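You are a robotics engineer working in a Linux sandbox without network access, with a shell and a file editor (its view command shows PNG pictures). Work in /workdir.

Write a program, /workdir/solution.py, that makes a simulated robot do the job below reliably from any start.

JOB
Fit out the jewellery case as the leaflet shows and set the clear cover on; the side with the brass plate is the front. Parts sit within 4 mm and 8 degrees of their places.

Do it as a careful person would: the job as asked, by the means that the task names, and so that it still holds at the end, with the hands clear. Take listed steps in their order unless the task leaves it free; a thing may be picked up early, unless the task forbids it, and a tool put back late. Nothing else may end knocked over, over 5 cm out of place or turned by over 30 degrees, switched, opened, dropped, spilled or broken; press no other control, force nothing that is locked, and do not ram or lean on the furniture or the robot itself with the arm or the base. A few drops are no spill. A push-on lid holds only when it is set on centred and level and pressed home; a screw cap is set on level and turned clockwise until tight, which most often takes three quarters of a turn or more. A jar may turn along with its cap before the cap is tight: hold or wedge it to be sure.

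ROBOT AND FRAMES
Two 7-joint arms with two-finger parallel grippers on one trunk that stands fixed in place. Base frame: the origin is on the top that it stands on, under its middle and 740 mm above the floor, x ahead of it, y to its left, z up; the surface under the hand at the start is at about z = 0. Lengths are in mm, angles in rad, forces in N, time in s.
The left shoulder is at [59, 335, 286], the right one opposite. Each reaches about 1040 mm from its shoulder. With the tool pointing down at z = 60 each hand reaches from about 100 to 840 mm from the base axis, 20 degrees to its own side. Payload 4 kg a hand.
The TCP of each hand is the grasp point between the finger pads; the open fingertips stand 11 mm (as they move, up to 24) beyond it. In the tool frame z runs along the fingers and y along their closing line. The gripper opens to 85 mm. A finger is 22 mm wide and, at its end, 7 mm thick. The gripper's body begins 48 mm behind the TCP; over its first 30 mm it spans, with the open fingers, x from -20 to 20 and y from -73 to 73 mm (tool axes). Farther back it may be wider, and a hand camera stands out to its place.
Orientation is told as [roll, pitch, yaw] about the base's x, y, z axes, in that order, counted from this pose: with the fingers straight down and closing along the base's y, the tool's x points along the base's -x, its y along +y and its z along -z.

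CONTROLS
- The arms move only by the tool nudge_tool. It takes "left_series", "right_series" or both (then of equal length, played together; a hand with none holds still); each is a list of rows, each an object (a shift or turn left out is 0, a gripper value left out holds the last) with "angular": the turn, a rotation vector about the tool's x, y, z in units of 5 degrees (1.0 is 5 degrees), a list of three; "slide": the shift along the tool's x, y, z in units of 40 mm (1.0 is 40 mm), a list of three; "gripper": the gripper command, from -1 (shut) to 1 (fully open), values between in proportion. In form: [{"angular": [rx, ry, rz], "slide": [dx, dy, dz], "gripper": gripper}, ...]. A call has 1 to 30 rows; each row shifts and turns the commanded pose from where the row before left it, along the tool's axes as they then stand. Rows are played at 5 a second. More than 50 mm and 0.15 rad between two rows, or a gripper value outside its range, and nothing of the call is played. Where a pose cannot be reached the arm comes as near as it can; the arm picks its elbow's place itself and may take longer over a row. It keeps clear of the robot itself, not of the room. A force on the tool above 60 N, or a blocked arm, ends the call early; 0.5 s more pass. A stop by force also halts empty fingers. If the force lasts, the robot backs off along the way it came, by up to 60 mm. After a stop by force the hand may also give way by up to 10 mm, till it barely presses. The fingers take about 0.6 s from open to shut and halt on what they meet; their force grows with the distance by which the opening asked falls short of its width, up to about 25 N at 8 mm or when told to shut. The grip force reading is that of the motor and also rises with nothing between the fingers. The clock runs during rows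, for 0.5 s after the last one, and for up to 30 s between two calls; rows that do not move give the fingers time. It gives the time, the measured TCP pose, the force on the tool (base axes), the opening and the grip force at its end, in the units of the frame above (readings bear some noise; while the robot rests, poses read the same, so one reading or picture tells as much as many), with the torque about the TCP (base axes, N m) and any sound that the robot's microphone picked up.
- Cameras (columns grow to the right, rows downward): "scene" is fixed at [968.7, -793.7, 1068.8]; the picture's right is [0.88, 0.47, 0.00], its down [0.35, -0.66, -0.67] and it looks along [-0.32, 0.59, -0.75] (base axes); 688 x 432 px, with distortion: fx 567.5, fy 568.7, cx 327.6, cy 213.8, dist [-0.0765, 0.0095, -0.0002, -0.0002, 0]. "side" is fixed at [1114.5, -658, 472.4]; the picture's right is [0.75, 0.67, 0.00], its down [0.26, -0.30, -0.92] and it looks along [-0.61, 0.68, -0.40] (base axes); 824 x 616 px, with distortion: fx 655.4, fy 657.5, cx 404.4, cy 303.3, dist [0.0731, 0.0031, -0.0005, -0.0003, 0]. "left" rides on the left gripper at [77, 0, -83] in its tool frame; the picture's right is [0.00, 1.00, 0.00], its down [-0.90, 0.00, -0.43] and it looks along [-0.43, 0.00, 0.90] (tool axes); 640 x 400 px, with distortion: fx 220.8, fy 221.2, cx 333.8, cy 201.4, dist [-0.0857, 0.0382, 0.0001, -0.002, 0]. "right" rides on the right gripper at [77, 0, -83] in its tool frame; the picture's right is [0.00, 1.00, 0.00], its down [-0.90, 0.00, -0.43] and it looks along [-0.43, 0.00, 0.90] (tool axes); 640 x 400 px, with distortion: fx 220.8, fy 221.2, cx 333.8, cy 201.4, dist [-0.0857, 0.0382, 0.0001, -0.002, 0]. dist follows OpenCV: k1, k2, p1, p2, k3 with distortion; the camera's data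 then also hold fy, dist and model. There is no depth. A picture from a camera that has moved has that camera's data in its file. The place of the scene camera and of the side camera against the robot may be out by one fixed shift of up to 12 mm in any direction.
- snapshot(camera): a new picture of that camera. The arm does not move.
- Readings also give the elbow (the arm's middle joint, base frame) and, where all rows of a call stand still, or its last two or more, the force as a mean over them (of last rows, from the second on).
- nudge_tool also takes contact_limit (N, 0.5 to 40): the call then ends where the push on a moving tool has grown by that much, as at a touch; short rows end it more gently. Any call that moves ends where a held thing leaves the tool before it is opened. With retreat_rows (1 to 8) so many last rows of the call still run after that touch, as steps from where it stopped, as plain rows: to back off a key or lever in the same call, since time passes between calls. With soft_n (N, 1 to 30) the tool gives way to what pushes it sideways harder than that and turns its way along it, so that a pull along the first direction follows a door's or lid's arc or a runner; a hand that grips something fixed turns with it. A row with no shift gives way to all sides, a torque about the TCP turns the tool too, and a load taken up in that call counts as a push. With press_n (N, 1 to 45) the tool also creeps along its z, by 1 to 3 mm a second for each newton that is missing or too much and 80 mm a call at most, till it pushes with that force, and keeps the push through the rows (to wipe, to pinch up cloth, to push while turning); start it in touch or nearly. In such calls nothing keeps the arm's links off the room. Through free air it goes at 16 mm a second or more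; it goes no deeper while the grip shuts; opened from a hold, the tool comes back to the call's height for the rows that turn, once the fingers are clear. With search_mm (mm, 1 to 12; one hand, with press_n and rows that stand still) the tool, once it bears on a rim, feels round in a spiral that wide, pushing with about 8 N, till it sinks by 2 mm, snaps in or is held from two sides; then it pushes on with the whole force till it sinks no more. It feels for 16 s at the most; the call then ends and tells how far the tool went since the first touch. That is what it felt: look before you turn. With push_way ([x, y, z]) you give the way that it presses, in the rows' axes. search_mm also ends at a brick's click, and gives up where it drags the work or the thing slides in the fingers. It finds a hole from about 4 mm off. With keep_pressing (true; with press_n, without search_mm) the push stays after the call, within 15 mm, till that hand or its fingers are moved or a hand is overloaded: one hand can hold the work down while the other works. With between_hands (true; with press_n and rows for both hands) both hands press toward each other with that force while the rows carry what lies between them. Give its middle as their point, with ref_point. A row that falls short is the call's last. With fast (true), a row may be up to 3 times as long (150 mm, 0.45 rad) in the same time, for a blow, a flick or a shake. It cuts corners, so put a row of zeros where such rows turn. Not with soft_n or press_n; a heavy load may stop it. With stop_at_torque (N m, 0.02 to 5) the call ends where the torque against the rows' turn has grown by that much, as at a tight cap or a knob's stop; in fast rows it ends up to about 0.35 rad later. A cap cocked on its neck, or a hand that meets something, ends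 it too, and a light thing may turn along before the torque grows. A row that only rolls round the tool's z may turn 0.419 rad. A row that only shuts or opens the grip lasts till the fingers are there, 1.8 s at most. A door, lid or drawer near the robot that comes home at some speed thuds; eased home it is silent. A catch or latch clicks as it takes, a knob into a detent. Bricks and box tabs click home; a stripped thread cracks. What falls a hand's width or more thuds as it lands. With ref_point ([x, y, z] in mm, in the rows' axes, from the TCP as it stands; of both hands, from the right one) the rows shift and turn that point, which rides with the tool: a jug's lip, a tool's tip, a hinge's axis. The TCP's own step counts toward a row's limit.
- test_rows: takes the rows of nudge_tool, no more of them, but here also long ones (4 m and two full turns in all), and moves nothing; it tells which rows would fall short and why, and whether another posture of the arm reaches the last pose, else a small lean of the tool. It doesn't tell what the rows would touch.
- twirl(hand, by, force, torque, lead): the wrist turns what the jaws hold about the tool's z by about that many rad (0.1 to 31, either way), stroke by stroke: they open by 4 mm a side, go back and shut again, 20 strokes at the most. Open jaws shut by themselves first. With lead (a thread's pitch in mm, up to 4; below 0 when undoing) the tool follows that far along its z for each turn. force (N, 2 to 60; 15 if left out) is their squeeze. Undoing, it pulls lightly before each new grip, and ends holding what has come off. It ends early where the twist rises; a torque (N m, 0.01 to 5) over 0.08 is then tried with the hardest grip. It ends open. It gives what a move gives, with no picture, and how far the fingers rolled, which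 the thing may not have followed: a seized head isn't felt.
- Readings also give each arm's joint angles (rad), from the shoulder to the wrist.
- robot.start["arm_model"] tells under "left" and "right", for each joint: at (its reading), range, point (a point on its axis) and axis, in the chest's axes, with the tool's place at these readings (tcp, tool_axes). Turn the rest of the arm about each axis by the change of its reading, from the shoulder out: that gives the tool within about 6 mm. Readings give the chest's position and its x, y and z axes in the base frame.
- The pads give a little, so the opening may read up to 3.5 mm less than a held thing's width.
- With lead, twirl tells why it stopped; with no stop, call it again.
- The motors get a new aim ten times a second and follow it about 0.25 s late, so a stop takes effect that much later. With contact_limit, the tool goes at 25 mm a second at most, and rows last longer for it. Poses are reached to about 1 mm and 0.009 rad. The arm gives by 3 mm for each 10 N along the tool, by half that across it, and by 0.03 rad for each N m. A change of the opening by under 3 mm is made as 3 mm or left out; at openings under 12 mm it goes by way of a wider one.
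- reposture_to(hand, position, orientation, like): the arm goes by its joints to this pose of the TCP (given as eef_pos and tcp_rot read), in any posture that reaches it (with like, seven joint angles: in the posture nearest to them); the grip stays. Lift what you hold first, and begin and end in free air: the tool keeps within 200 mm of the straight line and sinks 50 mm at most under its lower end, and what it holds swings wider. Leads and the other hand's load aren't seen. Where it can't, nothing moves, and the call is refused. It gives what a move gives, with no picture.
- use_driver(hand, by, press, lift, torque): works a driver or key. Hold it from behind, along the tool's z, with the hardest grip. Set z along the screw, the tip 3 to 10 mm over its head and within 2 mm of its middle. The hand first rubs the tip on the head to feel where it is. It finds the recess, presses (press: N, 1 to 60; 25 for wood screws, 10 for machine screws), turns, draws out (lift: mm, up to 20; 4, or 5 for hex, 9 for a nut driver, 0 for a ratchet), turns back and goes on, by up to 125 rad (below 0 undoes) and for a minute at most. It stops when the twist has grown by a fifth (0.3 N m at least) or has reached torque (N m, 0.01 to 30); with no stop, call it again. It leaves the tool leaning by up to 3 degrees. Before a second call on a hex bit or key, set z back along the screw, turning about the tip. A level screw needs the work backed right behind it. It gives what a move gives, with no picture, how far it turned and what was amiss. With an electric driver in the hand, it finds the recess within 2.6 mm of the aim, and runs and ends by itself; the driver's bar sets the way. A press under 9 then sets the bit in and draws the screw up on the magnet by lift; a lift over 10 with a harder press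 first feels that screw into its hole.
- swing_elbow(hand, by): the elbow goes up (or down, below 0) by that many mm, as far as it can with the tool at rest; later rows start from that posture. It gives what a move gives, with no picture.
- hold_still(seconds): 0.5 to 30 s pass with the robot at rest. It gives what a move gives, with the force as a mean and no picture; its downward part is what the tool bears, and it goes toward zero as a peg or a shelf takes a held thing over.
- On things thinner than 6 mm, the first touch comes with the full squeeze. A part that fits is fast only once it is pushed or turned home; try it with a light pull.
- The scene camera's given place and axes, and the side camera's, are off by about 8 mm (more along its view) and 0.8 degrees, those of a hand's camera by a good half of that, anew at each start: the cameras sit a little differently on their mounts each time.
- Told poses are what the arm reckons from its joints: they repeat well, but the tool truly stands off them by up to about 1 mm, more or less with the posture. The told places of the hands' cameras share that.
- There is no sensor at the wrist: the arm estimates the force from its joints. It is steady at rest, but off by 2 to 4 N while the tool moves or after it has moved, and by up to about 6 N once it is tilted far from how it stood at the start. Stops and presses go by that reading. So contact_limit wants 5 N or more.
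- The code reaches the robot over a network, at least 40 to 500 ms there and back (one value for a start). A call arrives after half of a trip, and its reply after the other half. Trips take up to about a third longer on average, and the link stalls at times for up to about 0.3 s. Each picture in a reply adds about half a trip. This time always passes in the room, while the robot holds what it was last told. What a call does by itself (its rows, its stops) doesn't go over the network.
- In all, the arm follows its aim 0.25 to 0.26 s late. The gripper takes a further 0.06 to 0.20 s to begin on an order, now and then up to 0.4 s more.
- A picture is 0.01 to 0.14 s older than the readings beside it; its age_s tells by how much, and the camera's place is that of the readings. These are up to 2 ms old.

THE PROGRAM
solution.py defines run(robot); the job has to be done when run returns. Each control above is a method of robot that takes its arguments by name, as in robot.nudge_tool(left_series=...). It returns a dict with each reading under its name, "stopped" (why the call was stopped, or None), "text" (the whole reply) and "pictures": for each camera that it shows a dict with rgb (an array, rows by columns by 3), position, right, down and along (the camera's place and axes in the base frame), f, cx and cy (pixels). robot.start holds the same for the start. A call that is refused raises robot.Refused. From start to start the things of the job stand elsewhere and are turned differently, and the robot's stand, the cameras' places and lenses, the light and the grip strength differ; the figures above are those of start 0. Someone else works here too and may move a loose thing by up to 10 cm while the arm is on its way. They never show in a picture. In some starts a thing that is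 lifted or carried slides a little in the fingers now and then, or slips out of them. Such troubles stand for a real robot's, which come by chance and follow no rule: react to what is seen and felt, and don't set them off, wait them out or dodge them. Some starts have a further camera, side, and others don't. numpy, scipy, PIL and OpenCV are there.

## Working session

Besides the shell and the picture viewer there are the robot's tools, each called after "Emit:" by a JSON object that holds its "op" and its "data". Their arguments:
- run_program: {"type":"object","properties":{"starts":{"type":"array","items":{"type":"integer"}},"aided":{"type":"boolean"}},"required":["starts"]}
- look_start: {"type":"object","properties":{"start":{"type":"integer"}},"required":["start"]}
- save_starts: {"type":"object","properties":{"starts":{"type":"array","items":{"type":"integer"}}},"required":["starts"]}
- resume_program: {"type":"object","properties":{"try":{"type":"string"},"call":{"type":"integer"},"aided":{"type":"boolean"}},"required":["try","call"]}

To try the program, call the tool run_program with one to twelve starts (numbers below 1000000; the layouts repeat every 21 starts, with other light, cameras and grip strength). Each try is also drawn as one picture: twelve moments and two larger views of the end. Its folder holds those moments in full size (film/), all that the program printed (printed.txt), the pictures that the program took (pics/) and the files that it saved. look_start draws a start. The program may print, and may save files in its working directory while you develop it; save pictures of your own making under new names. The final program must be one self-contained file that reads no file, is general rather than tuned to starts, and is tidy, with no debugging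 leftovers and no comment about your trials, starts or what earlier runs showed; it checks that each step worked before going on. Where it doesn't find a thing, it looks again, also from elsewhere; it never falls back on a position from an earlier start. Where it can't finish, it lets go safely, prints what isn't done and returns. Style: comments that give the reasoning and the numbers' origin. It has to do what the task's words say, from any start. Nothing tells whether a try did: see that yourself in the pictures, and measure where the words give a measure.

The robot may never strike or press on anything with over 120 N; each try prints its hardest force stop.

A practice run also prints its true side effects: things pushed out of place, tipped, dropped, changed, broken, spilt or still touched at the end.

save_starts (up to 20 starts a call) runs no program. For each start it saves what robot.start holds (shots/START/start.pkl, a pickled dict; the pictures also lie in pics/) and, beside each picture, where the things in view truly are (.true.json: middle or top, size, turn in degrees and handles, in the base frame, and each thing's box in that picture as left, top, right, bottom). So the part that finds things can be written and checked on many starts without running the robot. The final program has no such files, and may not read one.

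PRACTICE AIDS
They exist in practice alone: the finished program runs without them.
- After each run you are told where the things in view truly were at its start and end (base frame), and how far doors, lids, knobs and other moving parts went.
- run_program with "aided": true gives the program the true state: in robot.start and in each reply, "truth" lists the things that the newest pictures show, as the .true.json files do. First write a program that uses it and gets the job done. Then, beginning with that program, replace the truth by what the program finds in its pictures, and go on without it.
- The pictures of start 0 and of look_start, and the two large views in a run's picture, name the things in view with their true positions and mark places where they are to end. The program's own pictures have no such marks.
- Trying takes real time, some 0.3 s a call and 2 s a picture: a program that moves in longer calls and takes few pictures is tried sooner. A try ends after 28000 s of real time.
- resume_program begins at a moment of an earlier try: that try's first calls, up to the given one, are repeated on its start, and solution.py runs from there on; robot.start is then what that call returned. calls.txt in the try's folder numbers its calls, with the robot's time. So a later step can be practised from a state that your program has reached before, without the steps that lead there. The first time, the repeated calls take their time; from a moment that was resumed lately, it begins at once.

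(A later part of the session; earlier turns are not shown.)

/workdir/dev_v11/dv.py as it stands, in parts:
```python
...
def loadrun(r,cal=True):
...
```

Emit:
{"op": "resume_program", "data": {"try": "030_start121", "call": 75, "aided": true}}

```text
start 121: the program ran to its end; ended at 992 s after 408 calls; force stops 0; side effects: none; picture: runs/036_start121/film.png
truly, at the start (base frame, mm): jewellery case middle [519.0, -25.0, 19.0], turned -171.0 degrees; long divider middle [445.0, 265.0, 18.0], turned 90.0 degrees; short divider middle [595.0, 180.0, 18.0], turned 180.0 degrees; short divider middle [595.0, 230.0, 18.0], turned 180.0 degrees; short divider middle [595.0, 280.0, 18.0], turned 180.0 degrees; ring roll middle [615.0, -395.0, 25.0], turned -39.0 degrees; ring roll middle [675.0, -298.0, 25.0], turned 99.0 degrees; ring roll middle [697.0, -240.0, 25.0], turned 9.0 degrees; ring roll middle [660.0, -192.0, 25.0], turned 180.0 degrees; watch pillow middle [617.0, 330.0, 25.0], turned -1.0 degrees; watch pillow middle [550.0, 350.0, 25.0], turned 90.0 degrees; ring cone middle [595.0, -285.0, 30.0], turned 180.0 degrees; case cover middle [482.0, -285.0, 47.0], turned 90.0 degrees; cover board middle [550.0, -285.0, 3.0], turned 90.0 degrees; divider rack middle [550.0, 265.0, 8.0], turned 90.0 degrees; case leaflet middle [272.0, -88.0, 133.0], turned 92.0 degrees
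truly, at the end (base frame, mm): jewellery case middle [519.0, -25.0, 19.0], turned -171.0 degrees; long divider middle [537.0, 120.0, 12.0], turned -180.0 degrees; short divider middle [593.0, 179.0, 18.0], turned 180.0 degrees; short divider middle [593.0, 229.0, 18.0], turned 180.0 degrees; short divider middle [593.0, 279.0, 18.0], turned -180.0 degrees; ring roll middle [615.0, -395.0, 25.0], turned -39.0 degrees; ring roll middle [675.0, -298.0, 25.0], turned 99.0 degrees; ring roll middle [697.0, -240.0, 25.0], turned 9.0 degrees; ring roll middle [660.0, -192.0, 25.0], turned 180.0 degrees; watch pillow middle [615.0, 329.0, 25.0], turned -1.0 degrees; watch pillow middle [548.0, 349.0, 25.0], turned 90.0 degrees; ring cone middle [595.0, -285.0, 30.0], turned 180.0 degrees; case cover middle [482.0, -285.0, 47.0], turned 90.0 degrees; purple t-shirt middle [375.0, -544.0, 40.0], its own corners (two of the hem, then the upper outer ends) [[379.0, -464.0, 6.0], [398.0, -539.0, 5.0], [277.0, -560.0, 5.0], [448.0, -484.0, 7.0]], the middle of its top edge [323.0, -634.0, 5.0], 17% lying open; blue jeans middle [369.0, 514.0, 40.0], its own corners (two of the hem, then the upper outer ends) [[500.0, 538.0, 45.0], [394.0, 614.0, 29.0], [290.0, 614.0, 6.0], [343.0, 516.0, 10.0]], the middle of its top edge [285.0, 529.0, 5.0], 22% lying open; returns basket middle [365.0, -535.0, 43.0], turned 180.0 degrees
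truly, parts that move: pink card box right lid wing turns from 90 (shut) to 0 (open) degrees: 0 at the start, 0 to 0 on the way, 0 at the end; pink card box right back ear turns from 90 (shut) to 0 (open) degrees: 0 at the start, 0 to 0 on the way, 0 at the end; pink card box right side turns from 90 (shut) to 0 (open) degrees: 0 at the start, 0 to 0 on the way, 0 at the end; pink card box right front ear turns from 90 (shut) to 0 (open) degrees: -0 at the start, -0 to -0 on the way, -0 at the end
the long divider could not be passed to the other hand
practice: put the end-held divider down
practice: put the top-held divider down
no long divider is to be seen
the long divider is not where it was
no long divider is to be seen
no long divider is to be seen
the long divider is not where it was
Not in place: long divider, short divider.
```

```bash
cd /workdir; grep -v "    pic\|  case \|found ring\|found watch\|found cover" runs/036_start121/log.txt | cut -c1-230 | head -120
```

```text
75 113s ==== 0 long divider
87 132s inspect long divider <444.6 265.5 18.0|-0.0 0.0 89.9> 0.89 was <443.2 266.3 19.1|6.2 -0.1 90.0> ERR(-0 0 0|-0 tilt 0/0)
96 158s   scoop right -13.00 4.00 16.00 short by -0.70 [ 0.6 -0.7  5. ]
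97 162s gripped long divider 4.10 31.9 <446.1 253.5 29.7|180.0 -0.1 90.0> [ 0.5 -0.5  5.1]
98 165s   hand over right <496.0 160.0 194.8|180.0 -30.0 75.0> <523.6 267.5 245.8|-179.9 60.1 75.0>
107 191s   passing [0.41] <0.0 -4.2 -0.0|-0.0 0.0 1.2> ERR(3 -1 1|1 tilt 30/30)
107 191s TROUBLE the long divider could not be passed to the other hand 
108 194s SET DOWN right <444.6 265.5 18.0|-0.0 0.0 89.9>
114 222s STOP stopped in row 15 (right hand): the force on the tool changed by as much as was asked <445.4 253.5 29.8|-179.9 -0.1 90.2> 4.10 [ 1.  -1.5  2.7] [349.1 -42.  389. ]
116 229s   at <447.2 252.9 64.5|-180.0 -0.1 89.7>
145 282s   find case [0.77 0.28 0.77 0.31 0.08] <0.1 2.0 -0.1|0.2 0.0 0.0> ERR(0 -1 -0|-0 tilt 0/0)
145 282s boards [<550.1 265.3 -0.0|0.0 -0.0 -0.0> <549.9 -286.6 -0.0|-0.0 -0.0 -0.1>] baskets [<366.5 -537.1 -0.0|0.0 -0.0 -0.0> <366.9 514.1 -0.0|0.0 -0.0 -0.1>]
145 286s     try long divider True 0.85 <444.0 266.5 22.8|8.3 -0.1 89.9> 0.84
145 286s     try long divider True 0.58 <575.9 230.4 18.0|0.0 0.0 0.0> 0.02
145 286s     try long divider True 0.59 <575.5 178.2 15.6|-6.8 0.4 -0.1> 0.02
145 286s     try long divider True 0.57 <575.4 281.7 19.7|3.6 0.4 0.0> 0.02
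145 286s     try long divider True 0.22 <436.0 114.4 12.0|-0.0 -0.0 85.7> 0.00
145 286s     try long divider True 0.20 <439.3 113.9 12.0|0.0 -0.0 88.7> 0.00
145 286s     try long divider False 0.85 <444.0 266.5 22.8|8.3 -0.1 89.9> 0.84
145 286s     try long divider False 0.58 <575.9 230.4 18.0|0.0 0.0 0.0> 0.02
145 286s     try long divider False 0.59 <575.5 178.2 15.6|-6.8 0.4 -0.1> 0.02
145 286s     try long divider False 0.57 <575.4 281.7 19.7|3.6 0.4 0.0> 0.02
145 286s     try long divider False 0.22 <436.0 114.4 12.0|-0.0 -0.0 85.7> 0.00
145 286s     try long divider False 0.20 <439.3 113.9 12.0|0.0 -0.0 88.7> 0.00
145 288s     try short divider True 0.88 <594.7 230.4 18.0|0.0 0.0 -0.1> 0.89
145 288s     try short divider True 0.86 <594.7 281.7 19.8|3.7 0.0 0.1> 0.87
145 288s     try short divider True 0.89 <594.5 178.9 18.0|-0.0 -0.0 -0.5> 0.75
145 288s     try short divider True 0.30 <524.6 230.7 18.0|0.0 0.0 -0.5> 0.00
145 288s     try short divider True 0.29 <509.4 281.0 18.0|0.0 -0.0 1.0> 0.00
145 288s     try short divider True 0.28 <505.9 180.5 18.0|0.0 -0.0 177.5> 0.00
145 288s     try short divider False 0.88 <594.7 230.4 18.0|0.0 0.0 -0.1> 0.89
145 288s     try short divider False 0.86 <594.7 281.7 19.8|3.7 0.0 0.1> 0.87
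145 288s     try short divider False 0.89 <594.5 178.9 18.0|-0.0 -0.0 -0.5> 0.75
145 288s     try short divider False 0.30 <524.6 230.7 18.0|0.0 0.0 -0.5> 0.00
145 288s     try short divider False 0.29 <509.4 281.0 18.0|0.0 -0.0 1.0> 0.00
145 288s     try short divider False 0.28 <505.9 180.5 18.0|0.0 -0.0 177.5> 0.00
145 288s found long divider <444.0 266.5 22.8|8.3 -0.1 89.9> ERR(-1 1 5|-0 tilt 8/0)
145 288s found short divider <594.7 230.4 18.0|0.0 0.0 -0.1> ERR(-0 0 -0|-0 tilt 0/0)
145 288s ==== 0 long divider
155 311s inspect long divider <444.2 265.6 18.0|-0.0 0.0 89.9> 0.90 was <444.0 266.5 22.8|8.3 -0.1 89.9> ERR(-1 1 0|-0 tilt 0/0)
164 335s   scoop right -13.00 4.00 16.00 short by -0.70 [-1.3 -0.4  2.9]
165 338s gripped long divider 4.10 32.3 <444.4 253.5 29.6|179.9 -0.2 89.8> [-0.2  2.   4.1]
166 340s   hand over right <496.0 160.0 194.6|180.0 -30.0 75.0> <524.2 267.7 245.6|-179.9 60.2 75.2>
175 363s   passing [0.46] <-0.0 -3.7 0.0|-0.1 0.0 1.1> ERR(4 -0 2|1 tilt 30/30)
184 392s gripped long divider 4.10 32.2 <525.1 267.4 244.4|179.0 60.3 74.8> [-0.5  3.6 -0.7]
187 398s   in hand 0.82 moved <-0.0 0.0 -0.1|-0.0 0.0 -0.0> ERR(-0 1 2|0 tilt 30/30)
187 398s TROUBLE practice: put the end-held divider down 
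188 401s SET DOWN left <496.0 -160.0 74.6|0.0 -35.0 90.0>
196 428s   at <495.9 -68.9 162.6|179.3 54.2 89.3>
199 437s not there <3.0 0.1 -0.4|-0.2 -0.0 0.4> <403.0 539.9 320.4|179.8 0.0 -0.4> [-0.4 -1.3 -0.3] [-0.9  0.3 -0.5  1.5  0.1  1.4  0.4]
230 498s   find case [0.71 0.17 0.71 0.19 0.13] <0.0 -1.3 -1.3|-0.0 0.0 -0.0> ERR(0 0 -1|-0 tilt 0/0)
230 499s boards [<548.6 265.2 -0.0|0.0 -0.0 -0.0> <549.9 -286.4 -0.0|-0.0 -0.0 -0.1>] baskets [<363.9 -551.1 -0.0|-0.0 -0.0 -0.0> <367.5 514.1 -0.0|0.0 0.0 -0.1>]
230 503s     try long divider True 0.22 <496.0 -124.0 47.0|-71.9 14.6 117.1> 0.85
230 503s     try long divider True 0.18 <496.1 -124.0 46.9|-74.4 14.7 117.1> 0.85
230 503s     try long divider True 0.28 <490.6 -128.0 34.3|-19.3 10.7 116.7> 0.37
230 503s     try long divider True 0.59 <573.9 182.0 20.3|6.1 0.2 -0.0> 0.00
230 503s     try long divider True 0.57 <574.6 233.2 21.1|12.9 0.3 -0.0> 0.00
230 503s     try long divider True 0.57 <573.6 279.7 18.0|0.0 -0.0 0.0> 0.00
230 503s     try long divider False 0.22 <496.0 -124.0 47.0|-71.9 14.6 117.1> 0.85
230 503s     try long divider False 0.18 <496.1 -124.0 46.9|-74.4 14.7 117.1> 0.85
230 503s     try long divider False 0.28 <490.6 -128.0 34.3|-19.3 10.7 116.7> 0.37
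230 503s     try long divider False 0.59 <573.9 182.0 20.3|6.1 0.2 -0.0> 0.00
230 503s     try long divider False 0.57 <574.6 233.2 21.1|12.9 0.3 -0.0> 0.00
230 503s     try long divider False 0.57 <573.6 279.7 18.0|0.0 -0.0 0.0> 0.00
230 505s     try short divider True 0.87 <593.2 231.0 18.0|-0.0 -0.0 -0.2> 0.89
230 505s     try short divider True 0.89 <593.1 182.0 19.8|6.2 0.1 0.0> 0.83
230 505s     try short divider True 0.87 <593.3 277.6 21.3|-14.1 0.4 -0.2> 0.80
230 505s     try short divider True 0.34 <521.5 181.7 19.8|-6.3 0.9 -179.5> 0.01
230 505s     try short divider True 0.32 <526.4 233.1 21.4|12.9 0.5 -0.0> 0.00
230 505s     try short divider True 0.32 <522.5 279.6 18.0|0.0 -0.0 0.1> 0.00
230 505s     try short divider False 0.87 <593.2 231.0 18.0|-0.0 -0.0 -0.2> 0.89
230 505s     try short divider False 0.89 <593.1 182.0 19.8|6.2 0.1 0.0> 0.83
230 505s     try short divider False 0.87 <593.3 277.6 21.3|-14.1 0.4 -0.2> 0.80
230 505s     try short divider False 0.34 <521.5 181.7 19.8|-6.3 0.9 -179.5> 0.01
230 505s     try short divider False 0.32 <526.4 233.1 21.4|12.9 0.5 -0.0> 0.00
230 505s     try short divider False 0.32 <522.5 279.6 18.0|0.0 -0.0 0.1> 0.00
230 505s found long divider <496.0 -124.0 47.0|-71.9 14.6 117.1> ERR(0 -1 -1|0 tilt 72/85)
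230 505s found short divider <593.2 231.0 18.0|-0.0 -0.0 -0.2> ERR(0 2 0|-0 tilt 0/0)
230 505s ==== 0 long divider
242 533s inspect long divider <496.0 -124.2 48.9|-84.4 15.2 117.2> 0.76 was <496.0 -124.0 47.0|-71.9 14.6 117.1> ERR(-0 -1 1|0 tilt 85/85)
251 557s   scoop left -13.00 24.28 36.28 short by -2.31 [-0.7  0.1  0.1]
252 559s gripped long divider 24.50 35.5 <499.2 -131.2 71.0|179.9 -15.3 -62.9> [-0.5  0.1  0.1]
253 562s   hand over left <496.0 160.0 219.5|180.0 60.0 120.0> <535.5 92.1 314.9|-150.2 -2.7 34.8>
258 582s elbow 137.33 <495.4 159.8 219.4|180.0 59.8 120.0> [-1.   1.  -1.3  2.3 -1.1 -0.  -0.8]
260 587s elbow 137.31 <495.8 159.2 219.6|179.9 59.9 119.8> [-1.   1.  -1.3  2.3 -1.1 -0.  -0.8]
266 605s   passing [0.78 0.78 0.78 0.79 0.79] <3.0 0.4 0.6|1.0 0.2 1.5> ERR(0 0 -0|-0 tilt 87/86)
270 617s gripped long divider 4.10 32.2 <537.7 88.4 316.2|-148.6 -3.3 35.4> [-1.8  1.3 -0.1]
273 622s   in hand 0.97 moved <0.0 0.4 -0.5|-0.0 -0.0 -0.0> ERR(1 -1 -1|-0 tilt 87/87)
273 623s   hand over right <496.0 160.0 319.1|180.0 -30.0 105.0> <475.2 238.9 210.9|180.0 59.9 105.0>
287 668s   passing [0.93] <0.0 -0.2 0.0|-0.0 -0.0 -0.0> ERR(1 -0 1|-0 tilt 60/60)
291 683s gripped long divider 4.10 32.3 <474.6 238.6 210.4|-179.9 59.9 105.1> [ 1.2  2.3 -1.9]
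294 690s   in hand 0.75 moved <0.7 0.7 0.0|0.0 -0.0 -0.0> ERR(0 -0 1|0 tilt 60/60)
303 717s   refit <0.5 -0.9 0.9|-0.0 0.0 -0.0> <-25.9 -0.3 16.5|-180.0 -0.1 -180.0>
303 717s   miss <-0.6 -0.3 11.9|0.2 0.1 0.1> ERR(-1 0 -1|-0 tilt 0/0)
305 721s   refit <0.3 -1.0 1.3|-0.0 0.0 0.0> <-25.8 -0.4 16.0|-180.0 -0.1 -180.0>
305 721s   miss <-0.9 0.1 0.9|0.2 0.0 -0.1> ERR(-1 -0 -1|-0 tilt 0/0)
305 721s TROUBLE practice: put the top-held divider down 
306 723s SET DOWN left <536.0 120.0 18.0|0.0 0.0 180.0>
312 741s   at <561.9 121.0 61.6|180.0 -0.1 0.2>
344 799s   find case [0.87 0.20 0.87 0.04 0.24] <-0.4 1.7 -0.7|0.0 -0.0 -0.0> ERR(0 -1 -0|-0 tilt 0/0)
344 799s boards [<548.4 265.5 -0.0|0.0 -0.0 -0.1> <549.6 -286.4 -0.0|-0.0 -0.0 0.0>] baskets [<365.3 -536.6 0.0|0.0 -0.0 -0.0> <366.3 513.9 -0.0|0.0 -0.0 0.0>]
344 804s     try long divider True 0.58 <573.5 180.7 18.0|0.0 -0.0 -0.1> 0.01
344 804s     try long divider True 0.59 <557.6 231.6 19.9|4.3 -0.1 0.1> 0.00
344 804s     try long divider True 0.57 <573.5 282.8 20.9|11.1 0.1 0.1> 0.01
344 804s     try long divider True 0.18 <449.2 281.8 18.0|0.0 -0.0 90.6> 0.00
344 804s     try long divider True 0.16 <403.4 -125.6 12.0|0.0 0.0 158.6> 0.00
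344 804s     try long divider True 0.16 <386.2 394.2 12.0|0.0 0.0 0.1> 0.00
344 844s     try long divider False 0.67 <386.6 -255.0 57.4|128.6 20.4 107.3> 0.14
344 844s     try long divider False 0.66 <746.4 454.9 58.5|34.2 -25.9 95.7> 0.14
344 844s     try long divider False 0.65 <733.1 421.5 116.1|-156.2 -8.2 91.6> 0.09
344 844s     try long divider False 0.55 <638.7 231.7 20.3|-4.5 0.1 -179.9> 0.11
344 844s     try long divider False 0.55 <754.7 375.9 9.6|133.2 -20.0 94.3> 0.08
344 844s     try long divider False 0.71 <373.5 -248.8 41.2|-36.7 3.1 92.7> 0.00
344 844s     try long divider False 0.58 <642.4 279.7 18.0|0.0 0.0 -179.0> 0.04
344 844s     try long divider False 0.51 <740.8 326.7 76.7|-159.1 -20.5 94.4> 0.07
344 844s     try long divider False 0.58 <573.5 180.7 18.0|0.0 -0.0 -0.1> 0.01
344 844s     try long divider False 0.59 <371.6 -248.5 38.6|108.0 3.5 92.8> 0.00
344 844s     try long divider False 0.59 <557.6 231.6 19.9|4.3 -0.1 0.1> 0.00
344 844s     try long divider False 0.57 <573.5 282.8 20.9|11.1 0.1 0.1> 0.01
344 844s     try long divider False 0.46 <748.2 236.7 61.2|80.5 8.9 88.4> 0.06
```

View /workdir/runs/036_start121/film.png

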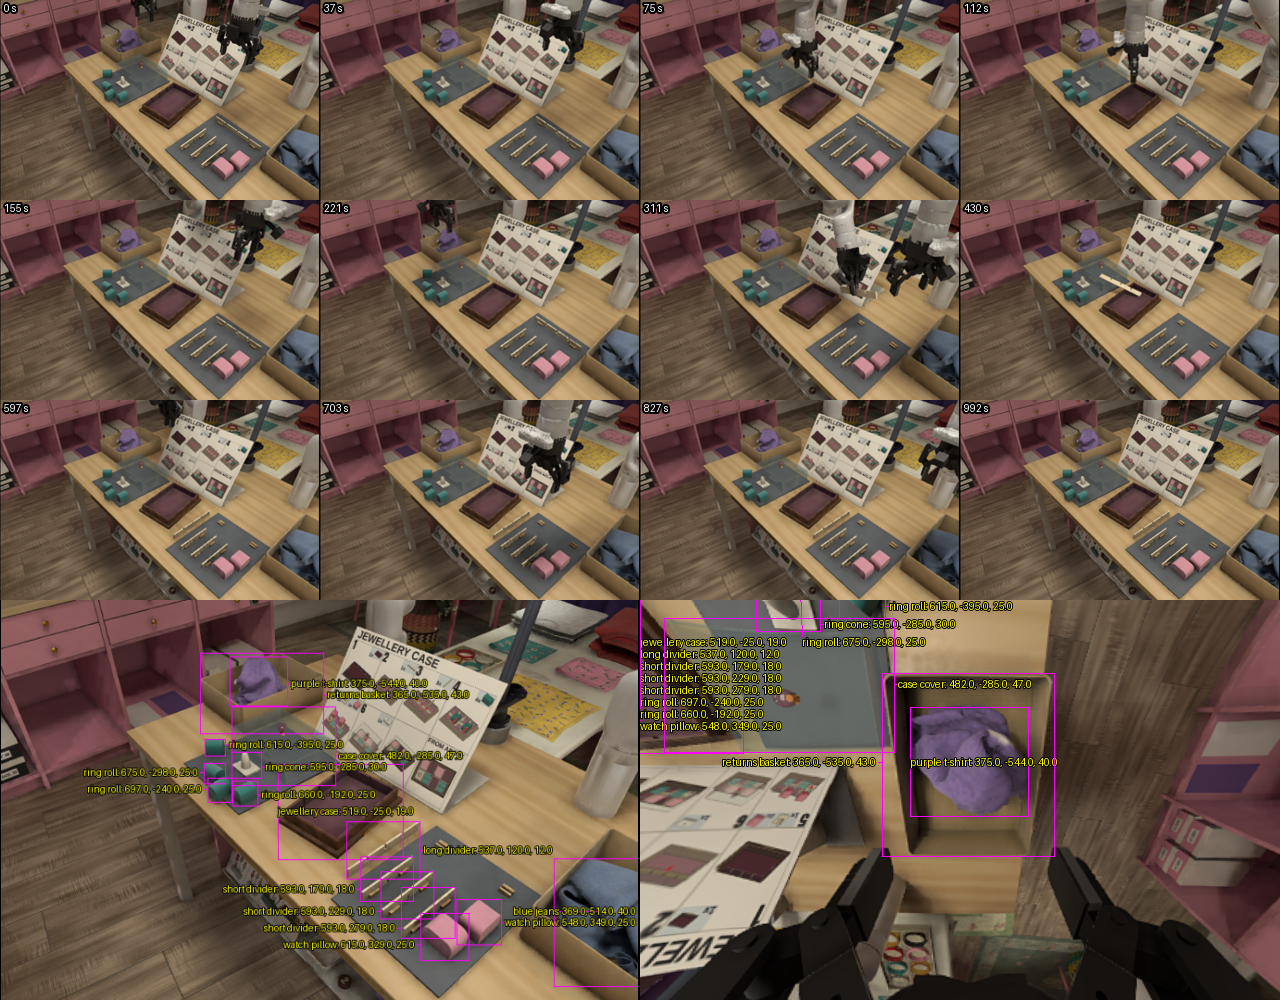

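```bash
cd /workdir; cat dev/p4_find.py; grep -h "passing \[[0-9.]*\] " runs/0[23]*/log.txt | cut -c1-120
```

```text
# ---------------------------------------------------------------------------- finding things

CELL = 2.0    # the grain of maps from above
FOUND = 0.45  # real things fit with merits over 0.6, look-alikes under 0.4
SURE = 0.7    # a part fitted with the wrong side up stays under this

# What to look for from above: a material, the heights at which the thing is solid over its
# footprint (be it on the table or on a board), and the footprint's half length and width.
STANDING = {CASE: ("dark", (14, 35), (107, 72)), COVER: ("red", (78,), (8, 8)),
            LONG: ("tan", (8, 27), (103, 2.5)), SHORT: ("tan", (8, 27), (68, 2.5)),
            ROLL: ("teal", (10, 26), (22.5, 15.5)), PILLOW: ("pink", (10, 26), (22.5, 30.5)),
            CONE: ("white", (9,), (23, 30.5))}
FALLEN = {COVER: [("red", (z,), (8, 8)) for z in (95, 115)],
          **{shape: [("cream", (z,), (shape.high[0], half)) for z, half in ((8, 10), (30, 10), (28, 2.5), (40, 2.5), (56, 2.5))]
             for shape in DIVIDERS},
          **{shape: [(colour, (z,), (18, 18)) for z in (25, 55)]
             for shape, colour in ((ROLL, "teal"), (PILLOW, "light pink"), (CONE, "white"))}}


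def map_from_above(views, colour, levels, region):
    """For each cell of a region, how much all the levels over it look like a material."""
    x, y = np.meshgrid(np.arange(*region[:2], CELL), np.arange(*region[2:], CELL))
    total, count = np.zeros(x.shape, np.float32), np.zeros(x.shape, np.float32)
    for view in views:
        pixels = view.project(np.stack([np.stack([x, y, 0 * x + z], axis=-1) for z in levels]))
        weight = view.free(pixels).all(axis=0) / (1 + (np.hypot(x - view.pose[0, 3], y - view.pose[1, 3]) / 250) ** 4)
        total += weight * view.read(view.likeness(colour), pixels).min(axis=0)
        count += weight
    return x, y, total / np.maximum(count, 0.05)


def leaflet_edge(views):
    """The x of the leaflet's foot. Nothing else is white over its 420 mm, though the cover may glint as white."""
    x, y, white = map_from_above(views, "white", (2,), (200, 500, -500, 650))
    middle = y.flat[cv2.blur(white, (5, 210), borderType=cv2.BORDER_CONSTANT).argmax()]
    return float(np.max(x[cv2.blur(white * (abs(y - middle) < 210), (3, 100)) > 0.6], initial=230))


def find_baskets(views, back, boards):
    """The baskets at the bench's ends: outside each board, the first wall across the bare top."""
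    _, y, bare = map_from_above(views, "bare", (0,), (back, back + 120, -750, 850))
    walls = y[cv2.blur(bare.mean(axis=1), (1, 10)).ravel() < 0.2, 0]
    edges = {side: max(side * board.middle[1] for board in boards) + PLATE.high[1] for side in (-1, 1)}
    guesses = [shift(back, side * (min(beyond) + 116))
               for side in (-1, 1) for beyond in [side * walls[side * walls > edges[side] - 10]] if len(beyond)]
    return [Thing(BASKET, fit(BASKET, views, T, (0.0005, 0.0005, 0.002, 50, 50, 0.02), (14, 10, 6, 4, 2.5, 2))[0])
            for T in guesses]


def find_boards(views, region):
    """The two boards that the kit is laid out on; the rack is the one whose posts hide some of it."""
    x, y, board = map_from_above(views, "board", (BOARD,), region)
    match, poses = cv2.blur(board, tuple(int(size / CELL) for size in 2 * PLATE.high[:2]), borderType=cv2.BORDER_CONSTANT), []
    for _ in range(2):
        T = shift(x.flat[match.argmax()], y.flat[match.argmax()])
        poses.append(fit(PLATE, views, T, FLAT, (20, 14, 10, 6, 4, 2.5, 2))[0])
        match[abs(y - T[1, 3]) < 2 * PLATE.high[1]] = 0
    posts = np.array(POSTS)[:, :3] * (1, 1, 0)
    rack, other = min(((one @ turn(z=yaw), other) for one, other in (poses, poses[::-1]) for yaw in (0, math.pi)),
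                      key=lambda pair: View.read(board, (apply(pair[0], posts)[:, :2] - region[::2]) / CELL).sum())
    return [Thing(RACK, rack), Thing(PLATE, other)]


def footprints(views, region, most, colour, levels, half, others=()):
    """Up to most places (x, y, yaw, match) where the map from above matches a footprint that no other thing has."""
    x, y, likeness = map_from_above(views, colour, levels, region)
    cells, half = np.stack([x, y, 0 * x + levels[0]], axis=-1), np.array(half)
    steps = np.arange(-(norm(half) // CELL) - 12, norm(half) // CELL + 13) * CELL
    grid = np.stack([*np.meshgrid(steps, steps), np.zeros((len(steps),) * 2)], axis=-1)
    yaws, margin = np.arange(0, math.pi, 4 / norm(half)), 17 if colour == "dark" else 7  # the plinth is 10 wide
    match = []
    for yaw in yaws:
        local = apply(turn(z=-yaw), grid)[..., :2]
        outside = (abs(local) - half).max(axis=-1)
        inside, around = outside < 0, (outside > margin) & (outside < margin + 7)
        quarters = [around & (local * signs > 0).all(axis=-1) for signs in itertools.product((-1, 1), repeat=2)]
        match.append(cv2.filter2D(likeness, -1, inside / inside.sum())
                     - np.max([cv2.filter2D(likeness, -1, quarter / quarter.sum()) for quarter in quarters], axis=0))
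    best, which = np.max(match, axis=0) * (x > region[0] + 20), np.argmax(match, axis=0)  # clear of the leaflet
    for other in others:
        if other.shape not in (CASE, COVER) and other.top > levels[0] - 35:
            near = np.hypot(x - other.middle[0], y - other.middle[1]) < other.shape.radius + 4
            best[near] *= other.distance(cells[near] * (1, 1, 0) + other.middle * (0, 0, 1)) > 4
    places = []
    while len(places) < most and best.max() > 0.05:
        k = np.unravel_index(best.argmax(), best.shape)
        places.append((x[k], y[k], yaws[which[k]], best[k]))
        local = apply(inv(shift(x[k], y[k]) @ turn(z=yaws[which[k]])), cells)
        best[(abs(local[..., :2]) < half + 12).all(axis=-1)] = 0
    return places


def nearest_views(views, place, count):
    """The views that show a place, the closest first."""
    ring = np.add(place, [(0, 0, 0), (10, 10, 0), (10, -10, 0), (-10, 10, 0), (-10, -10, 0)])
    showing = [view for view in views if view.free(view.project(ring)).sum() >= 3]
    return sorted(showing, key=lambda view: norm(view.pose[:3, 3] - place))[:count]


def contrast(shape, views, T, others=()):
    """How much more a shape's contour has its material's colour inside than outside.

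    Of a divider the worst quarter counts, so that a short one can't pass for the long one.
    """
    values, quarters = [], []
    borders = np.array([-0.5, 0, 0.5] if shape in DIVIDERS else []) * shape.high[0]
    for view in views:
        index, normal, _, _ = find_edges(view, shape, T, 3.1, others)
        pixels, likeness = view.project(apply(T, shape.points[index])), view.likeness(shape.colour)
        inside = np.maximum(view.read(likeness, pixels - 1.3 * normal), view.read(likeness, pixels - 3 * normal))
        values.extend(inside - view.read(likeness, pixels + 2.5 * normal))
        quarters.extend(np.digitize(shape.points[index, 0], borders))
    values, quarters = np.array(values), np.array(quarters)
    return min((values[quarters == k].mean() for k in range(4) if (quarters == k).sum() > 4), default=1.0)


def topside(shape, views, T):
    """How much the faces that a part turns up have their colour; an empty cell is darker than a pillow."""
    colour = {ROLL: "teal", PILLOW: "light pink", CONE: "pale"}.get(shape, "cream")
    points, normals = shape.skin
    world = apply(T, points[unit(normals) @ T[2, :3] > 0.6])
    values = [view.read(view.likeness(colour), pixels)[view.free(pixels)]
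              for view in views for pixels in [view.project(world)]]
    return np.concatenate(values).sum() / max(sum(map(len, values)), 1)


def resting(shape, attitude, x, y, yaw, level):
    """The pose in which a shape, turned by attitude, lies on a level with its middle over x, y."""
    corners = apply(attitude, shape.corners)
    middle = (corners.min(axis=0) + corners.max(axis=0)) / 2
    return shift(x, y, level) @ turn(z=yaw) @ shift(-middle[0], -middle[1], -corners[:, 2].min()) @ attitude


def apart(shape, A, B):
    """The most that a corner of a shape differs between two poses."""
    return norm(apply(A, shape.corners) - apply(B, shape.corners), axis=1).max()


def laid_flat(shape, T, level):
    """The pose nearest to T in which a shape has one of its sides flat on a level."""
    k = np.argmax(abs(T[2, :3]))
    up = T[:3, k] * np.sign(T[2, k])
    T = pose(T[:3, 3], turn(*unit(np.cross(up, (0, 0, 1))) * math.acos(min(up[2], 1)))[:3, :3] @ T[:3, :3])
    return shift(z=level - apply(T, shape.corners)[:, 2].min()) @ T


def over_case(case, place):
    """Whether a place lies over the case's plinth."""
    return case.distance(np.array([*place[:2], PLINTH / 2])) < 0


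def ground(views, place, others):
    """The levels that a thing over a place can lie on, by what is seen round it."""
    if any(other.shape is CASE and over_case(other, place) for other in others):
        return [FLOOR, FLOOR + 24, RIM]
    angles = np.arange(24) * 15 * DEG
    ring = np.stack([place[0] + 40 * np.cos(angles), place[1] + 40 * np.sin(angles), 0 * angles + BOARD], axis=1)
    board, table = (sum(view.read(view.likeness(colour), view.project(ring)).sum() for view in views)
                    for colour in ("board", "tan"))
    return [0] * int(board < 1.5 * table + 2) + [BOARD] * int(board > 0.15 * table)


def tumble(shape, views, T, turns, others=()):
    """Searches at random round T, by about turns (about its axes), for the pose that covers most of its colour."""
    random, (points, normals), maps = np.random.default_rng(0), shape.skin, []
    for view in views:
        evidence = 2 * view.likeness(shape.colour) - 1
        for other in others:
            if other.shape.colour == shape.colour and other.near_sight(view.pose[:3, 3], T[:3, 3], shape.radius):
                evidence = np.minimum(evidence, 1 - view.silhouette(other.shape.solids, other.T))
        maps.append(evidence * view.free(np.moveaxis(np.indices(evidence.shape)[::-1], 0, -1)))
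    places, axes = apply(T, [shape.middle]), T[None, :3, :3]
    for scale in np.geomspace(1, 0.04, 12):
        parents = np.arange(400) % len(places)
        places = places[parents] + random.normal(0, 10 * scale, (400, 3))
        axes = axes[parents] @ Rotation.from_rotvec(random.normal(0, scale, (400, 3)) * turns).as_matrix()
        world = (points - shape.middle) @ axes.transpose(0, 2, 1) + places[:, None]
        outward, score = normals @ axes.transpose(0, 2, 1), 0
        for view, evidence in zip(views, maps):
            sight = view.pose[:3, 3] - world
            area = np.maximum((outward * sight).sum(axis=-1), 0) / norm(sight, axis=-1) ** 3
            score += (area * view.read(evidence, view.project(world))).sum(axis=1) * norm((view.pose - T)[:3, 3]) ** 2
        best = np.argsort(-score)[:20]
        places, axes = places[best], axes[best]
    return pose(places[0], axes[0]) @ shift(*-shape.middle)


def askew(cover):
    """Whether the cover, at that pose, is too high to stand on a board or on the plinth."""
    return cover[2, 3] > FLOOR + 5


def refit(shape, views, T, others=(), reaches=(6, 4, 2.5, 2, 1.5)):
    """Fits a thing that is about at T; gives its pose and a merit up to 1."""
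    if shape is COVER:
        T, knob = fit(KNOB, views, T, ROUND, reaches, others=others)
        merit = knob * ramp(contrast(KNOB, views, T, others), 0.08, 0.26)  # look-alikes stay under 0.16
        if askew(T):  # it may lean, so the knob alone has to do
            return T, merit
        T, support = fit(COVER, views, T, (0.002, 0.002, 0.1, 5, 5, 1), (3, 2.5, 2, 1.5), others=others)
        return T, merit * min(1.0, 1.8 * support)
    T, support = fit(shape, views, T, FREE, reaches, others=others)
    # A free fit tilts by some degrees to please stray edges, so it has to beat a flat one clearly.
    results = [(T, support - 0.08)]
    for level in ground(views, apply(T, shape.middle), others):
        flat = laid_flat(shape, T, level)
        if abs(flat[2, 3] - T[2, 3]) < 10:
            results.append(fit(shape, views, flat, FLAT, (6, 4, 2.5, 2, 1.5), others=others))
    T, support = max(results, key=lambda result: result[1])
    # The least contrast of true fits; a tipped cone lies in its own shade.
    usual = {ROLL: 0.75, PILLOW: 0.6, CONE: 0.45 if T[2, 2] > 0 else 0.33}.get(shape, 0.3)
    return T, support * ramp(contrast(shape, views, T, others), 0, usual) * ramp(topside(shape, views, T), 0.25, 0.62)


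def fit_cover(views, knob, others=()):
    """Fits the cover with its knob about at that place; takes the turn that its faint edges agree with best."""
    T, _ = fit(KNOB, views, shift(*knob - KNOB.middle), ROUND, (8, 5, 3, 2), others=others)
    T = max((T @ turn(z=yaw) for yaw in np.arange(0, math.pi, 2 * DEG)),
            key=lambda T: sum(ramp(find_edges(view, COVER, T, 2.5)[3], 2, 8).sum() for view in views))
    return refit(COVER, views, T, others)


def fit_upright(shape, views, x, y, yaw, others=()):
    """Fits a thing that stands about x, y on a board; gives its pose and a merit up to 1."""
    best = np.eye(4), -1.0
    for k in (0,) if shape in DIVIDERS else (0, 2, 1, 3):
        T = resting(shape, np.eye(4), x, y, yaw + k * math.pi / 4, BOARD)
        result = refit(shape, views, fit(shape, views, T, UPRIGHT, (12, 8), others=others)[0], others)
        best = max(best, result, key=lambda result: result[1])
        if best[1] > SURE:
            break
    return best


def fit_fallen(shape, views, T, others=()):
    """Fits a thing that lies about at T, turned in whichever way; gives its pose and a merit up to 1."""
    if shape in DIVIDERS:
        turns, flips = (1.5, 0.15, 0.1), [turn(x=k * math.pi / 2) for k in range(4)]
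    else:
        turns, flips = 1.2, [pose(axes=axes) for axes in Rotation.create_group("O").as_matrix().round()
                             if tuple(axes[:, 0]) > tuple(-axes[:, 0])]
    # Colour gives the place and the rough lie; edges tell which of the like-shaped sides is which.
    middle, best = shift(*shape.middle), (tumble(shape, views, T, turns, others), -1.0)
    for _ in range(2):
        fits = [fit(shape, views, best[0] @ middle @ flip @ inv(middle), FREE, (9, 7, 4, 2.5, 2), others=others)
                for flip in flips]
        fits.sort(key=lambda result: -result[1] - contrast(shape, views, result[0], others))
        best = max(best, *(refit(shape, views, T, others) for T, _ in fits[:3]), key=lambda result: result[1])
    return best


def fit_about(shape, views, T, merit, others=()):
    """Looks for a better fit than the pose T with that merit, unless it is beyond doubt."""
    if merit > SURE or shape is COVER:
        return T, merit
    fallen, better = fit_fallen(shape, views, T, others)
    return (fallen, better) if better > merit + 0.05 else (T, merit)


def search(shape, views, region, most, others=()):
    """Up to most things of a shape in a region that are none of the others: first standing, then fallen ones."""
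    found, results = [], []
    for standing, looks, least in ((True, [STANDING[shape]], 0.6), (False, FALLEN[shape], FOUND)):
        known = [*others, *found]
        for look in looks if len(found) < most else ():
            for x, y, yaw, match in footprints(views, region, most - len(found) + (5 if standing else 2), *look, known):
                near = nearest_views(views, (x, y, look[1][-1]), 3)
                if near and shape is COVER:
                    results.append((*fit_cover(near, np.array([x, y, look[1][-1]]), known), match))
                elif near and standing:
                    results.append((*fit_upright(shape, near, x, y, yaw, known), match))
                elif near:
                    T = shift(x, y, look[1][-1] - 10 * (look[2][1] < 5)) @ turn(z=yaw) @ shift(*-shape.middle)
                    results.append((*fit_fallen(shape, near, T, known), match))
        for T, merit, match in sorted(results, key=lambda result: -result[1] - 0.5 * result[2]):
            note("    try", shape.name, standing, match, T, merit)  # dev
            skin = apply(T, (KNOB if shape is COVER else shape).skin[0])
            if (merit > least and len(found) < most and skin[:, 2].min() > -8 and skin[:, 0].min() > region[0] - 10
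                    and all((other.distance(skin) < 2).mean() < (0.7 if other.shape is CASE else 0.3) for other in (*others, *found))):
                if standing:
                    T, _ = fit_about(shape, nearest_views(views, apply(T, shape.middle), 3), T, merit + 0.1, [*others, *found])
                found.append(Thing(shape, T))
    return found


def sits(shape, views, seat, others):
    """Whether a part is seen at a pose, as it would be when fully down."""
    if shape is COVER:
        T, merit = refit(COVER, views, seat, others)
        note("  check", merit, inv(seat) @ T, true(Thing(shape, T)))  # dev
        return merit > FOUND and apart(COVER, T, seat) < 5
    T, support = max((fit(shape, views, seat, FLAT, (9, 6, 4, 2.5, 2, 1.5)[first:], others=others) for first in (3, 0)),
                     key=lambda result: result[1])
    colour = topside(shape, views, T)
    note("  check", support, colour, inv(seat) @ T, true(Thing(shape, T)))  # dev
    return support > 0.6 and colour > 0.45 and apart(shape, T, seat) < 3.5
103 293s   passing [0.61] <-0.0 -3.0 0.0|0.0 -0.0 1.9> ERR(4 -2 0|2 tilt 30/30)
126 369s   passing [0.91] <0.0 2.3 0.0|-0.0 0.0 -0.0> ERR(-1 -1 -0|-0 tilt 30/30)
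191 678s   passing [0.87] <0.0 1.8 -0.0|-0.0 -0.0 0.1> ERR(1 -1 1|0 tilt 60/60)
323 1037s   passing [0.89] <0.0 -0.1 -0.0|-0.0 -0.0 -0.2> ERR(-0 -1 1|-1 tilt 60/60)
512 1457s   passing [0.92] <0.0 -3.4 -0.0|-0.0 -0.0 -0.0> ERR(-0 -1 1|-0 tilt 30/30)
108 278s   passing [0.62] <0.0 -2.0 -0.0|0.0 0.0 1.8> ERR(2 1 2|2 tilt 30/30)
131 348s   passing [0.95] <0.0 0.5 0.0|-0.0 -0.0 0.0> ERR(-1 1 -0|0 tilt 30/30)
102 262s   passing [0.72] <0.0 -0.3 0.0|-0.1 -0.0 -0.3> ERR(-1 0 0|-0 tilt 30/30)
125 323s   passing [0.97] <0.0 -1.0 0.0|0.0 -0.0 0.2> ERR(2 -3 6|-0 tilt 30/35)
217 582s   passing [0.53] <-0.0 -2.4 0.0|-0.2 0.0 0.6> ERR(0 -3 3|1 tilt 30/28)
241 662s   passing [0.88] <-0.0 -0.2 0.0|-0.0 0.0 -0.2> ERR(1 -2 2|-0 tilt 30/28)
104 336s   passing [0.89] <0.0 -0.6 -0.0|0.0 0.0 0.4> ERR(1 -1 0|0 tilt 30/30)
127 430s   passing [0.93] <0.0 -0.4 -0.0|0.0 -0.0 -0.1> ERR(0 -0 -0|-0 tilt 30/30)
225 764s   passing [0.89] <-0.0 0.7 0.0|-0.0 -0.0 -0.1> ERR(1 -1 -2|-0 tilt 30/30)
169 577s   passing [0.85] <-0.0 0.1 -0.0|0.0 0.0 -0.2> ERR(-0 -2 1|-0 tilt 30/30)
107 365s   passing [0.58] <0.0 -2.7 -0.0|0.0 0.0 2.0> ERR(2 1 1|2 tilt 30/30)
130 469s   passing [0.98] <-0.0 -0.6 0.0|0.0 -0.0 0.0> ERR(0 0 -1|0 tilt 30/30)
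104 321s   passing [0.54] <0.0 2.6 -0.0|0.0 0.0 -1.7> ERR(-3 -1 1|-2 tilt 30/30)
128 430s   passing [0.95] <0.0 -0.7 0.0|-0.0 0.0 -0.1> ERR(1 -0 -0|-0 tilt 30/30)
107 350s   passing [0.51] <0.0 -3.9 0.0|-0.1 0.0 2.2> ERR(2 -0 4|2 tilt 30/29)
130 456s   passing [0.95] <-0.0 -0.4 0.0|-0.0 -0.0 -0.1> ERR(0 -0 1|-0 tilt 30/29)
104 312s   passing [0.83] <0.0 3.6 -0.0|-0.1 -0.0 -1.8> ERR(-3 -0 -0|-2 tilt 30/30)
127 390s   passing [0.85] <0.0 0.2 0.0|-0.0 0.0 -0.1> ERR(0 -1 -2|-0 tilt 30/30)
266 678s   passing [0.44] <0.0 4.6 -10.6|-66.4 0.1 0.0> ERR(12 1 -4|0 tilt 60/61)
108 323s   passing [0.50] <-0.0 -2.8 -0.0|0.0 0.0 0.7> ERR(3 -0 2|1 tilt 30/30)
132 405s   passing [0.95] <0.0 0.3 0.0|-0.0 -0.0 -0.2> ERR(-0 1 -1|-0 tilt 30/30)
103 303s   passing [0.60] <-0.0 -2.8 0.0|-0.1 0.0 1.2> ERR(1 -2 3|2 tilt 30/29)
126 380s   passing [0.83] <0.0 -0.7 0.0|0.0 0.0 -0.0> ERR(1 -2 3|-0 tilt 30/29)
107 191s   passing [0.41] <0.0 -4.2 -0.0|-0.0 0.0 1.2> ERR(3 -1 1|1 tilt 30/30)
175 363s   passing [0.46] <-0.0 -3.7 0.0|-0.1 0.0 1.1> ERR(4 -0 2|1 tilt 30/30)
287 668s   passing [0.93] <0.0 -0.2 0.0|-0.0 -0.0 -0.0> ERR(1 -0 1|-0 tilt 60/60)
```

```bash
cd /workdir; grep -A2 "passing" runs/036_start121/log.txt | cut -c1-120 | head -8; grep -A2 "passing" runs/030_start124/log.txt | cut -c1-120 | head -4; cat dev/p3_see.py | sed -n 95,230p
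```

```text
107 191s   passing [0.41] <0.0 -4.2 -0.0|-0.0 0.0 1.2> ERR(3 -1 1|1 tilt 30/30)
107 191s     pic s005 view 4
107 191s     pic s006 view 5
--
175 363s   passing [0.46] <-0.0 -3.7 0.0|-0.1 0.0 1.1> ERR(4 -0 2|1 tilt 30/30)
175 363s     pic s011 view 18
175 363s     pic s012 view 19
--
103 303s   passing [0.60] <-0.0 -2.8 0.0|-0.1 0.0 1.2> ERR(1 -2 3|2 tilt 30/29)
103 303s     pic s005 view 20
103 303s     pic s006 view 21
--

        The ratios measure: rolls (-.7, .23, -.3), pillows (.18, .37, 0), the knob (.11, .31, -.5),
        the lining (.33, .42, -.9), boards (-.18, .31, -.6), the cone (-.12, .2, .15). A divider's
        upturned faces are cream (-.08, .12, .1); its upright ones are as tan as the table.
        """
        if colour not in self.maps:
            red, blue, light = self.ratios
            magenta = ramp(red, -0.02, 0.1) * ramp(blue, 0.14, 0.28)
            self.maps[colour] = {
                "teal": lambda: ramp(red + 0.6 * blue, -0.11, -0.28),
                "pink": lambda: magenta * (0.6 + 0.4 * ramp(light, -1.1, -0.4)),
                "light pink": lambda: magenta * ramp(light, -0.95, -0.5),
                "red": lambda: ramp(red, -0.5, 0.5),  # the glass knob reddens whatever is behind it
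                "pale": lambda: ramp(red, 0.1, 0.02) * ramp(red, -0.4, -0.3) * ramp(light, -1.3, -0.9),
                "dark": lambda: np.max([ramp(light, -0.1, -1.0), magenta, self.likeness("teal")], axis=0),
                "white": lambda: ramp(light, -0.5, -0.05) * ramp(blue, 0.06, 0.15) * ramp(red, 0.04, -0.03),
                "board": lambda: ramp(red, -0.05, -0.12) * ramp(red, -0.4, -0.3) * ramp(blue, 0.18, 0.26),
                "tan": lambda: ramp(blue, 0.27, 0.15) * ramp(red, -0.25, -0.15) * ramp(light, -1.6, -1.1),
                "bare": lambda: np.maximum(self.likeness("board") * ramp(blue, 0.5, 0.42),
                                           self.likeness("tan") * ramp(light, -0.35, -0.2)),
                "cream": lambda: (ramp(blue - red, 0.06, 0.14) * ramp(red, 0.03, -0.02) * ramp(light, -1.0, -0.7)
                                  * np.maximum(ramp(blue - red, 0.38, 0.28), ramp(light, -0.1, 0.1))),
                # A board's edge blurs to cream too, in a line that the opening removes.
                "wood": lambda: np.maximum(0.55 * self.likeness("tan"),
                                           cv2.morphologyEx(self.likeness("cream"), cv2.MORPH_OPEN, np.ones((3, 3)))),
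            }[colour]().astype(np.float32)
        return self.maps[colour]


def find_edges(view, shape, T, reach, others=()):
    """Looks within reach pixels of the outline of shape at pose T for the picture's edges.

    A wide search takes only the contour, where the shape's material ends. A narrow one takes any
    change of colour, which places an edge without bias. others are things that may hide it.
    Gives, for all samples in sight: their indices, normals in the picture, offsets, and strengths.
    """
    camera = view.pose[:3, 3]
    index, across, contour = shape.outline(apply(inv(T), camera), 1 / view.focal[0])
    points = shape.points[index]
    world = apply(T, points)
    pixels = view.project(world)
    tangent = view.project(apply(T, points + 0.1 * shape.along[index])) - pixels
    normal = unit(tangent[:, ::-1] * (1, -1))
    normal *= np.sign(((view.project(apply(T, points + 0.1 * across)) - pixels) * normal).sum(axis=1))[:, None]
    wide = reach > 3 and shape.colour != "glass"
    keep = view.free(pixels) & (contour | (not wide))
    for other in others:
        if other.shape is not COVER and other.near_sight(camera, apply(T, shape.middle), shape.radius):
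            back = inv(other.T)
            for nudge in (-1.5, 1.5):
                beside = world + nudge * across @ T[:3, :3].T
                keep &= ~other.shape.blocks(apply(back, camera), apply(back, beside), 0.97)
    index, pixels, normal = index[keep], pixels[keep], normal[keep]

    steps = np.arange(-reach - 1.5, reach + 1.51, 0.5)
    lines = pixels[:, None] + steps[:, None] * normal[:, None]
    image = view.likeness(shape.colour) if wide else view.rgb
    sideways = normal[:, None, ::-1] * (1, -1)
    profile = sum(view.read(image, lines + k * sideways) for k in (-1.5, 0, 1.5)) / 3
    change = profile[:, 4:] - profile[:, :-4]  # over 2 pixels, about the width of the blur
    strength = -60 * change if wide else norm(change, axis=-1)
    steps = steps[2:-2]
    peak = (strength[:, 1:-1] >= strength[:, :-2]) & (strength[:, 1:-1] >= strength[:, 2:])
    merit = peak * strength[:, 1:-1] * np.exp(-0.5 * (steps[1:-1] / reach) ** 2)
    best, rows = merit.argmax(axis=1) + 1, np.arange(len(index))
    before, top, after = (strength[rows, best + k] for k in (-1, 0, 1))
    offset = steps[best] + 0.25 * np.clip((before - after) / np.minimum(before - 2 * top + after, -1e-6), -2, 2)
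    found = peak[rows, best - 1] & view.free(pixels + offset[:, None] * normal)
    return index, normal, offset, np.where(found, np.maximum(top, 0), 0)


# Spreads of a pose: three turns, three shifts. Hundreds of samples outweigh all but very small ones.
FREE = (0.3, 0.3, 0.5, 50, 50, 20)
FLAT = (0.0005, 0.0005, 0.5, 50, 50, 0.02)   # flat on something of known height
UPRIGHT = (0.002, 0.002, 0.5, 50, 50, 0.5)   # the same, with room for the arm's own error
ROUND = (0.002, 0.002, 0.002, 50, 50, 15)    # a ball, whose turn doesn't show
MOUNT = (0.01, 0.01, 0.01, 4, 4, 8)          # a hand's camera: 0.5 degrees and 4 mm, more along its view


def fit(shape, views, T, spread, reaches=(10, 6, 4, 2.5, 2, 1.5), axes=np.eye(3), others=(), eye=None):
    """Moves the pose T till the shape's outline lies on the edges in the views.

    spread tells how far it may go, about and along axes. With eye, that camera's place on its
    mount is fitted too. Gives the pose and the share of the outline that lies on an edge.
    """
    prior, support = T, 0.0
    stiffness = 1 / np.square(np.r_[spread, MOUNT if eye else [1e-6] * 6])
    for reach in reaches:
        matches = [(view, *find_edges(view, shape, T, reach, others)) for view in views]
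        aims = [view.project(apply(T, shape.points[index])) + offset[:, None] * normal
                for view, index, normal, offset, _ in matches]
        for width in (reach, 0.5 * reach, 0.3 * reach):
            gone = np.zeros(12)
            gone[:6] = np.r_[rotvec(T @ inv(prior)) @ axes, (T - prior)[:3, 3] @ axes]
            if eye:
                gone[6:] = np.r_[rotvec(eye.fix), eye.fix[:3, 3]]
            matrix, pull, hits = np.diag(stiffness), -stiffness * gone, []
            for (view, index, normal, _, strength), aim in zip(matches, aims):
                world = apply(T, shape.points[index])
                local = apply(inv(view.pose), world)
                pixels = view.pixels(local)
                miss = ((aim - pixels) * normal).sum(axis=1)
                slope = np.stack([((view.pixels(local + step) - pixels) * normal).sum(axis=1) * 100
                                  for step in np.eye(3) / 100], axis=1)
                outer = slope @ view.pose[:3, :3].T
                jacobian = np.hstack([np.cross(world - T[:3, 3], outer) @ axes, outer @ axes,
                                      -np.cross(local, slope), -slope])
                # Neighbouring samples err alike, so each counts as a 1 pixel measurement at best.
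                weight = ramp(strength, 3, 20) / (1 + (miss / width) ** 2) ** 2
                matrix += jacobian.T @ (jacobian * weight[:, None])
                pull += jacobian.T @ (weight * miss)
                hits.append((strength > 5) & (abs(miss) < max(1.0, 0.3 * reach)))
            step = np.linalg.solve(matrix, pull)
            T = pose(T[:3, 3] + axes @ step[3:6], turn(*axes @ step[:3])[:3, :3] @ T[:3, :3])
            if eye:
                eye.fix = eye.fix @ shift(*step[9:]) @ turn(*step[6:9])
            hits = np.concatenate(hits)
            support = hits.sum() / max(len(hits), 25)
    return T, support


def crispness(shape, view, T):
    """How strong the edges right under an outline are: it tells which of two close edges is which."""
    _, _, offset, strength = find_edges(view, shape, T, 1.5)
    return (strength * np.exp(-offset ** 2)).sum()


def least_support(shape, views, T, others=()):
    """The share of an outline that lies on edges, of its worse direction: low if a fit slid along the other."""
    hits, ways = [], []
    for view in views:
        index, _, offset, strength = find_edges(view, shape, T, 1.5, others)
        hits.extend((strength > 10) & (abs(offset) < 1.2))
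        ways.extend(np.argmax(abs(shape.along[index]), axis=1))
    hits, ways = np.array(hits), np.array(ways)
    return min((hits[ways == k].mean() for k in (0, 1) if (ways == k).sum() >= 15), default=0.0)
```

```bash
cd /workdir/dev; cat > t102.py <<'E'
from dv import *
ims=[]
for r,k in (('036_start121',5),('036_start121',19),('030_start124',21)):
    V,e,t=loadrun(r);v=V[k]
    im=(255*(v.rgb/255)**.8)[:,:,::-1].astype(np.uint8)
    n={5:'006',19:'012',21:'006'}[k]
    s=cv2.imread(f'/workdir/runs/{r}/s{n}.jpg')
    ims.append(np.hstack([cv2.resize(im,None,fx=2,fy=2,interpolation=cv2.INTER_CUBIC)[100:700,500:820],s[100:700,500:820]]))
cv2.imwrite('/workdir/v/pass.jpg',np.hstack(ims),[1,90])
E
python3 t102.py
```

```text
(no output)
```

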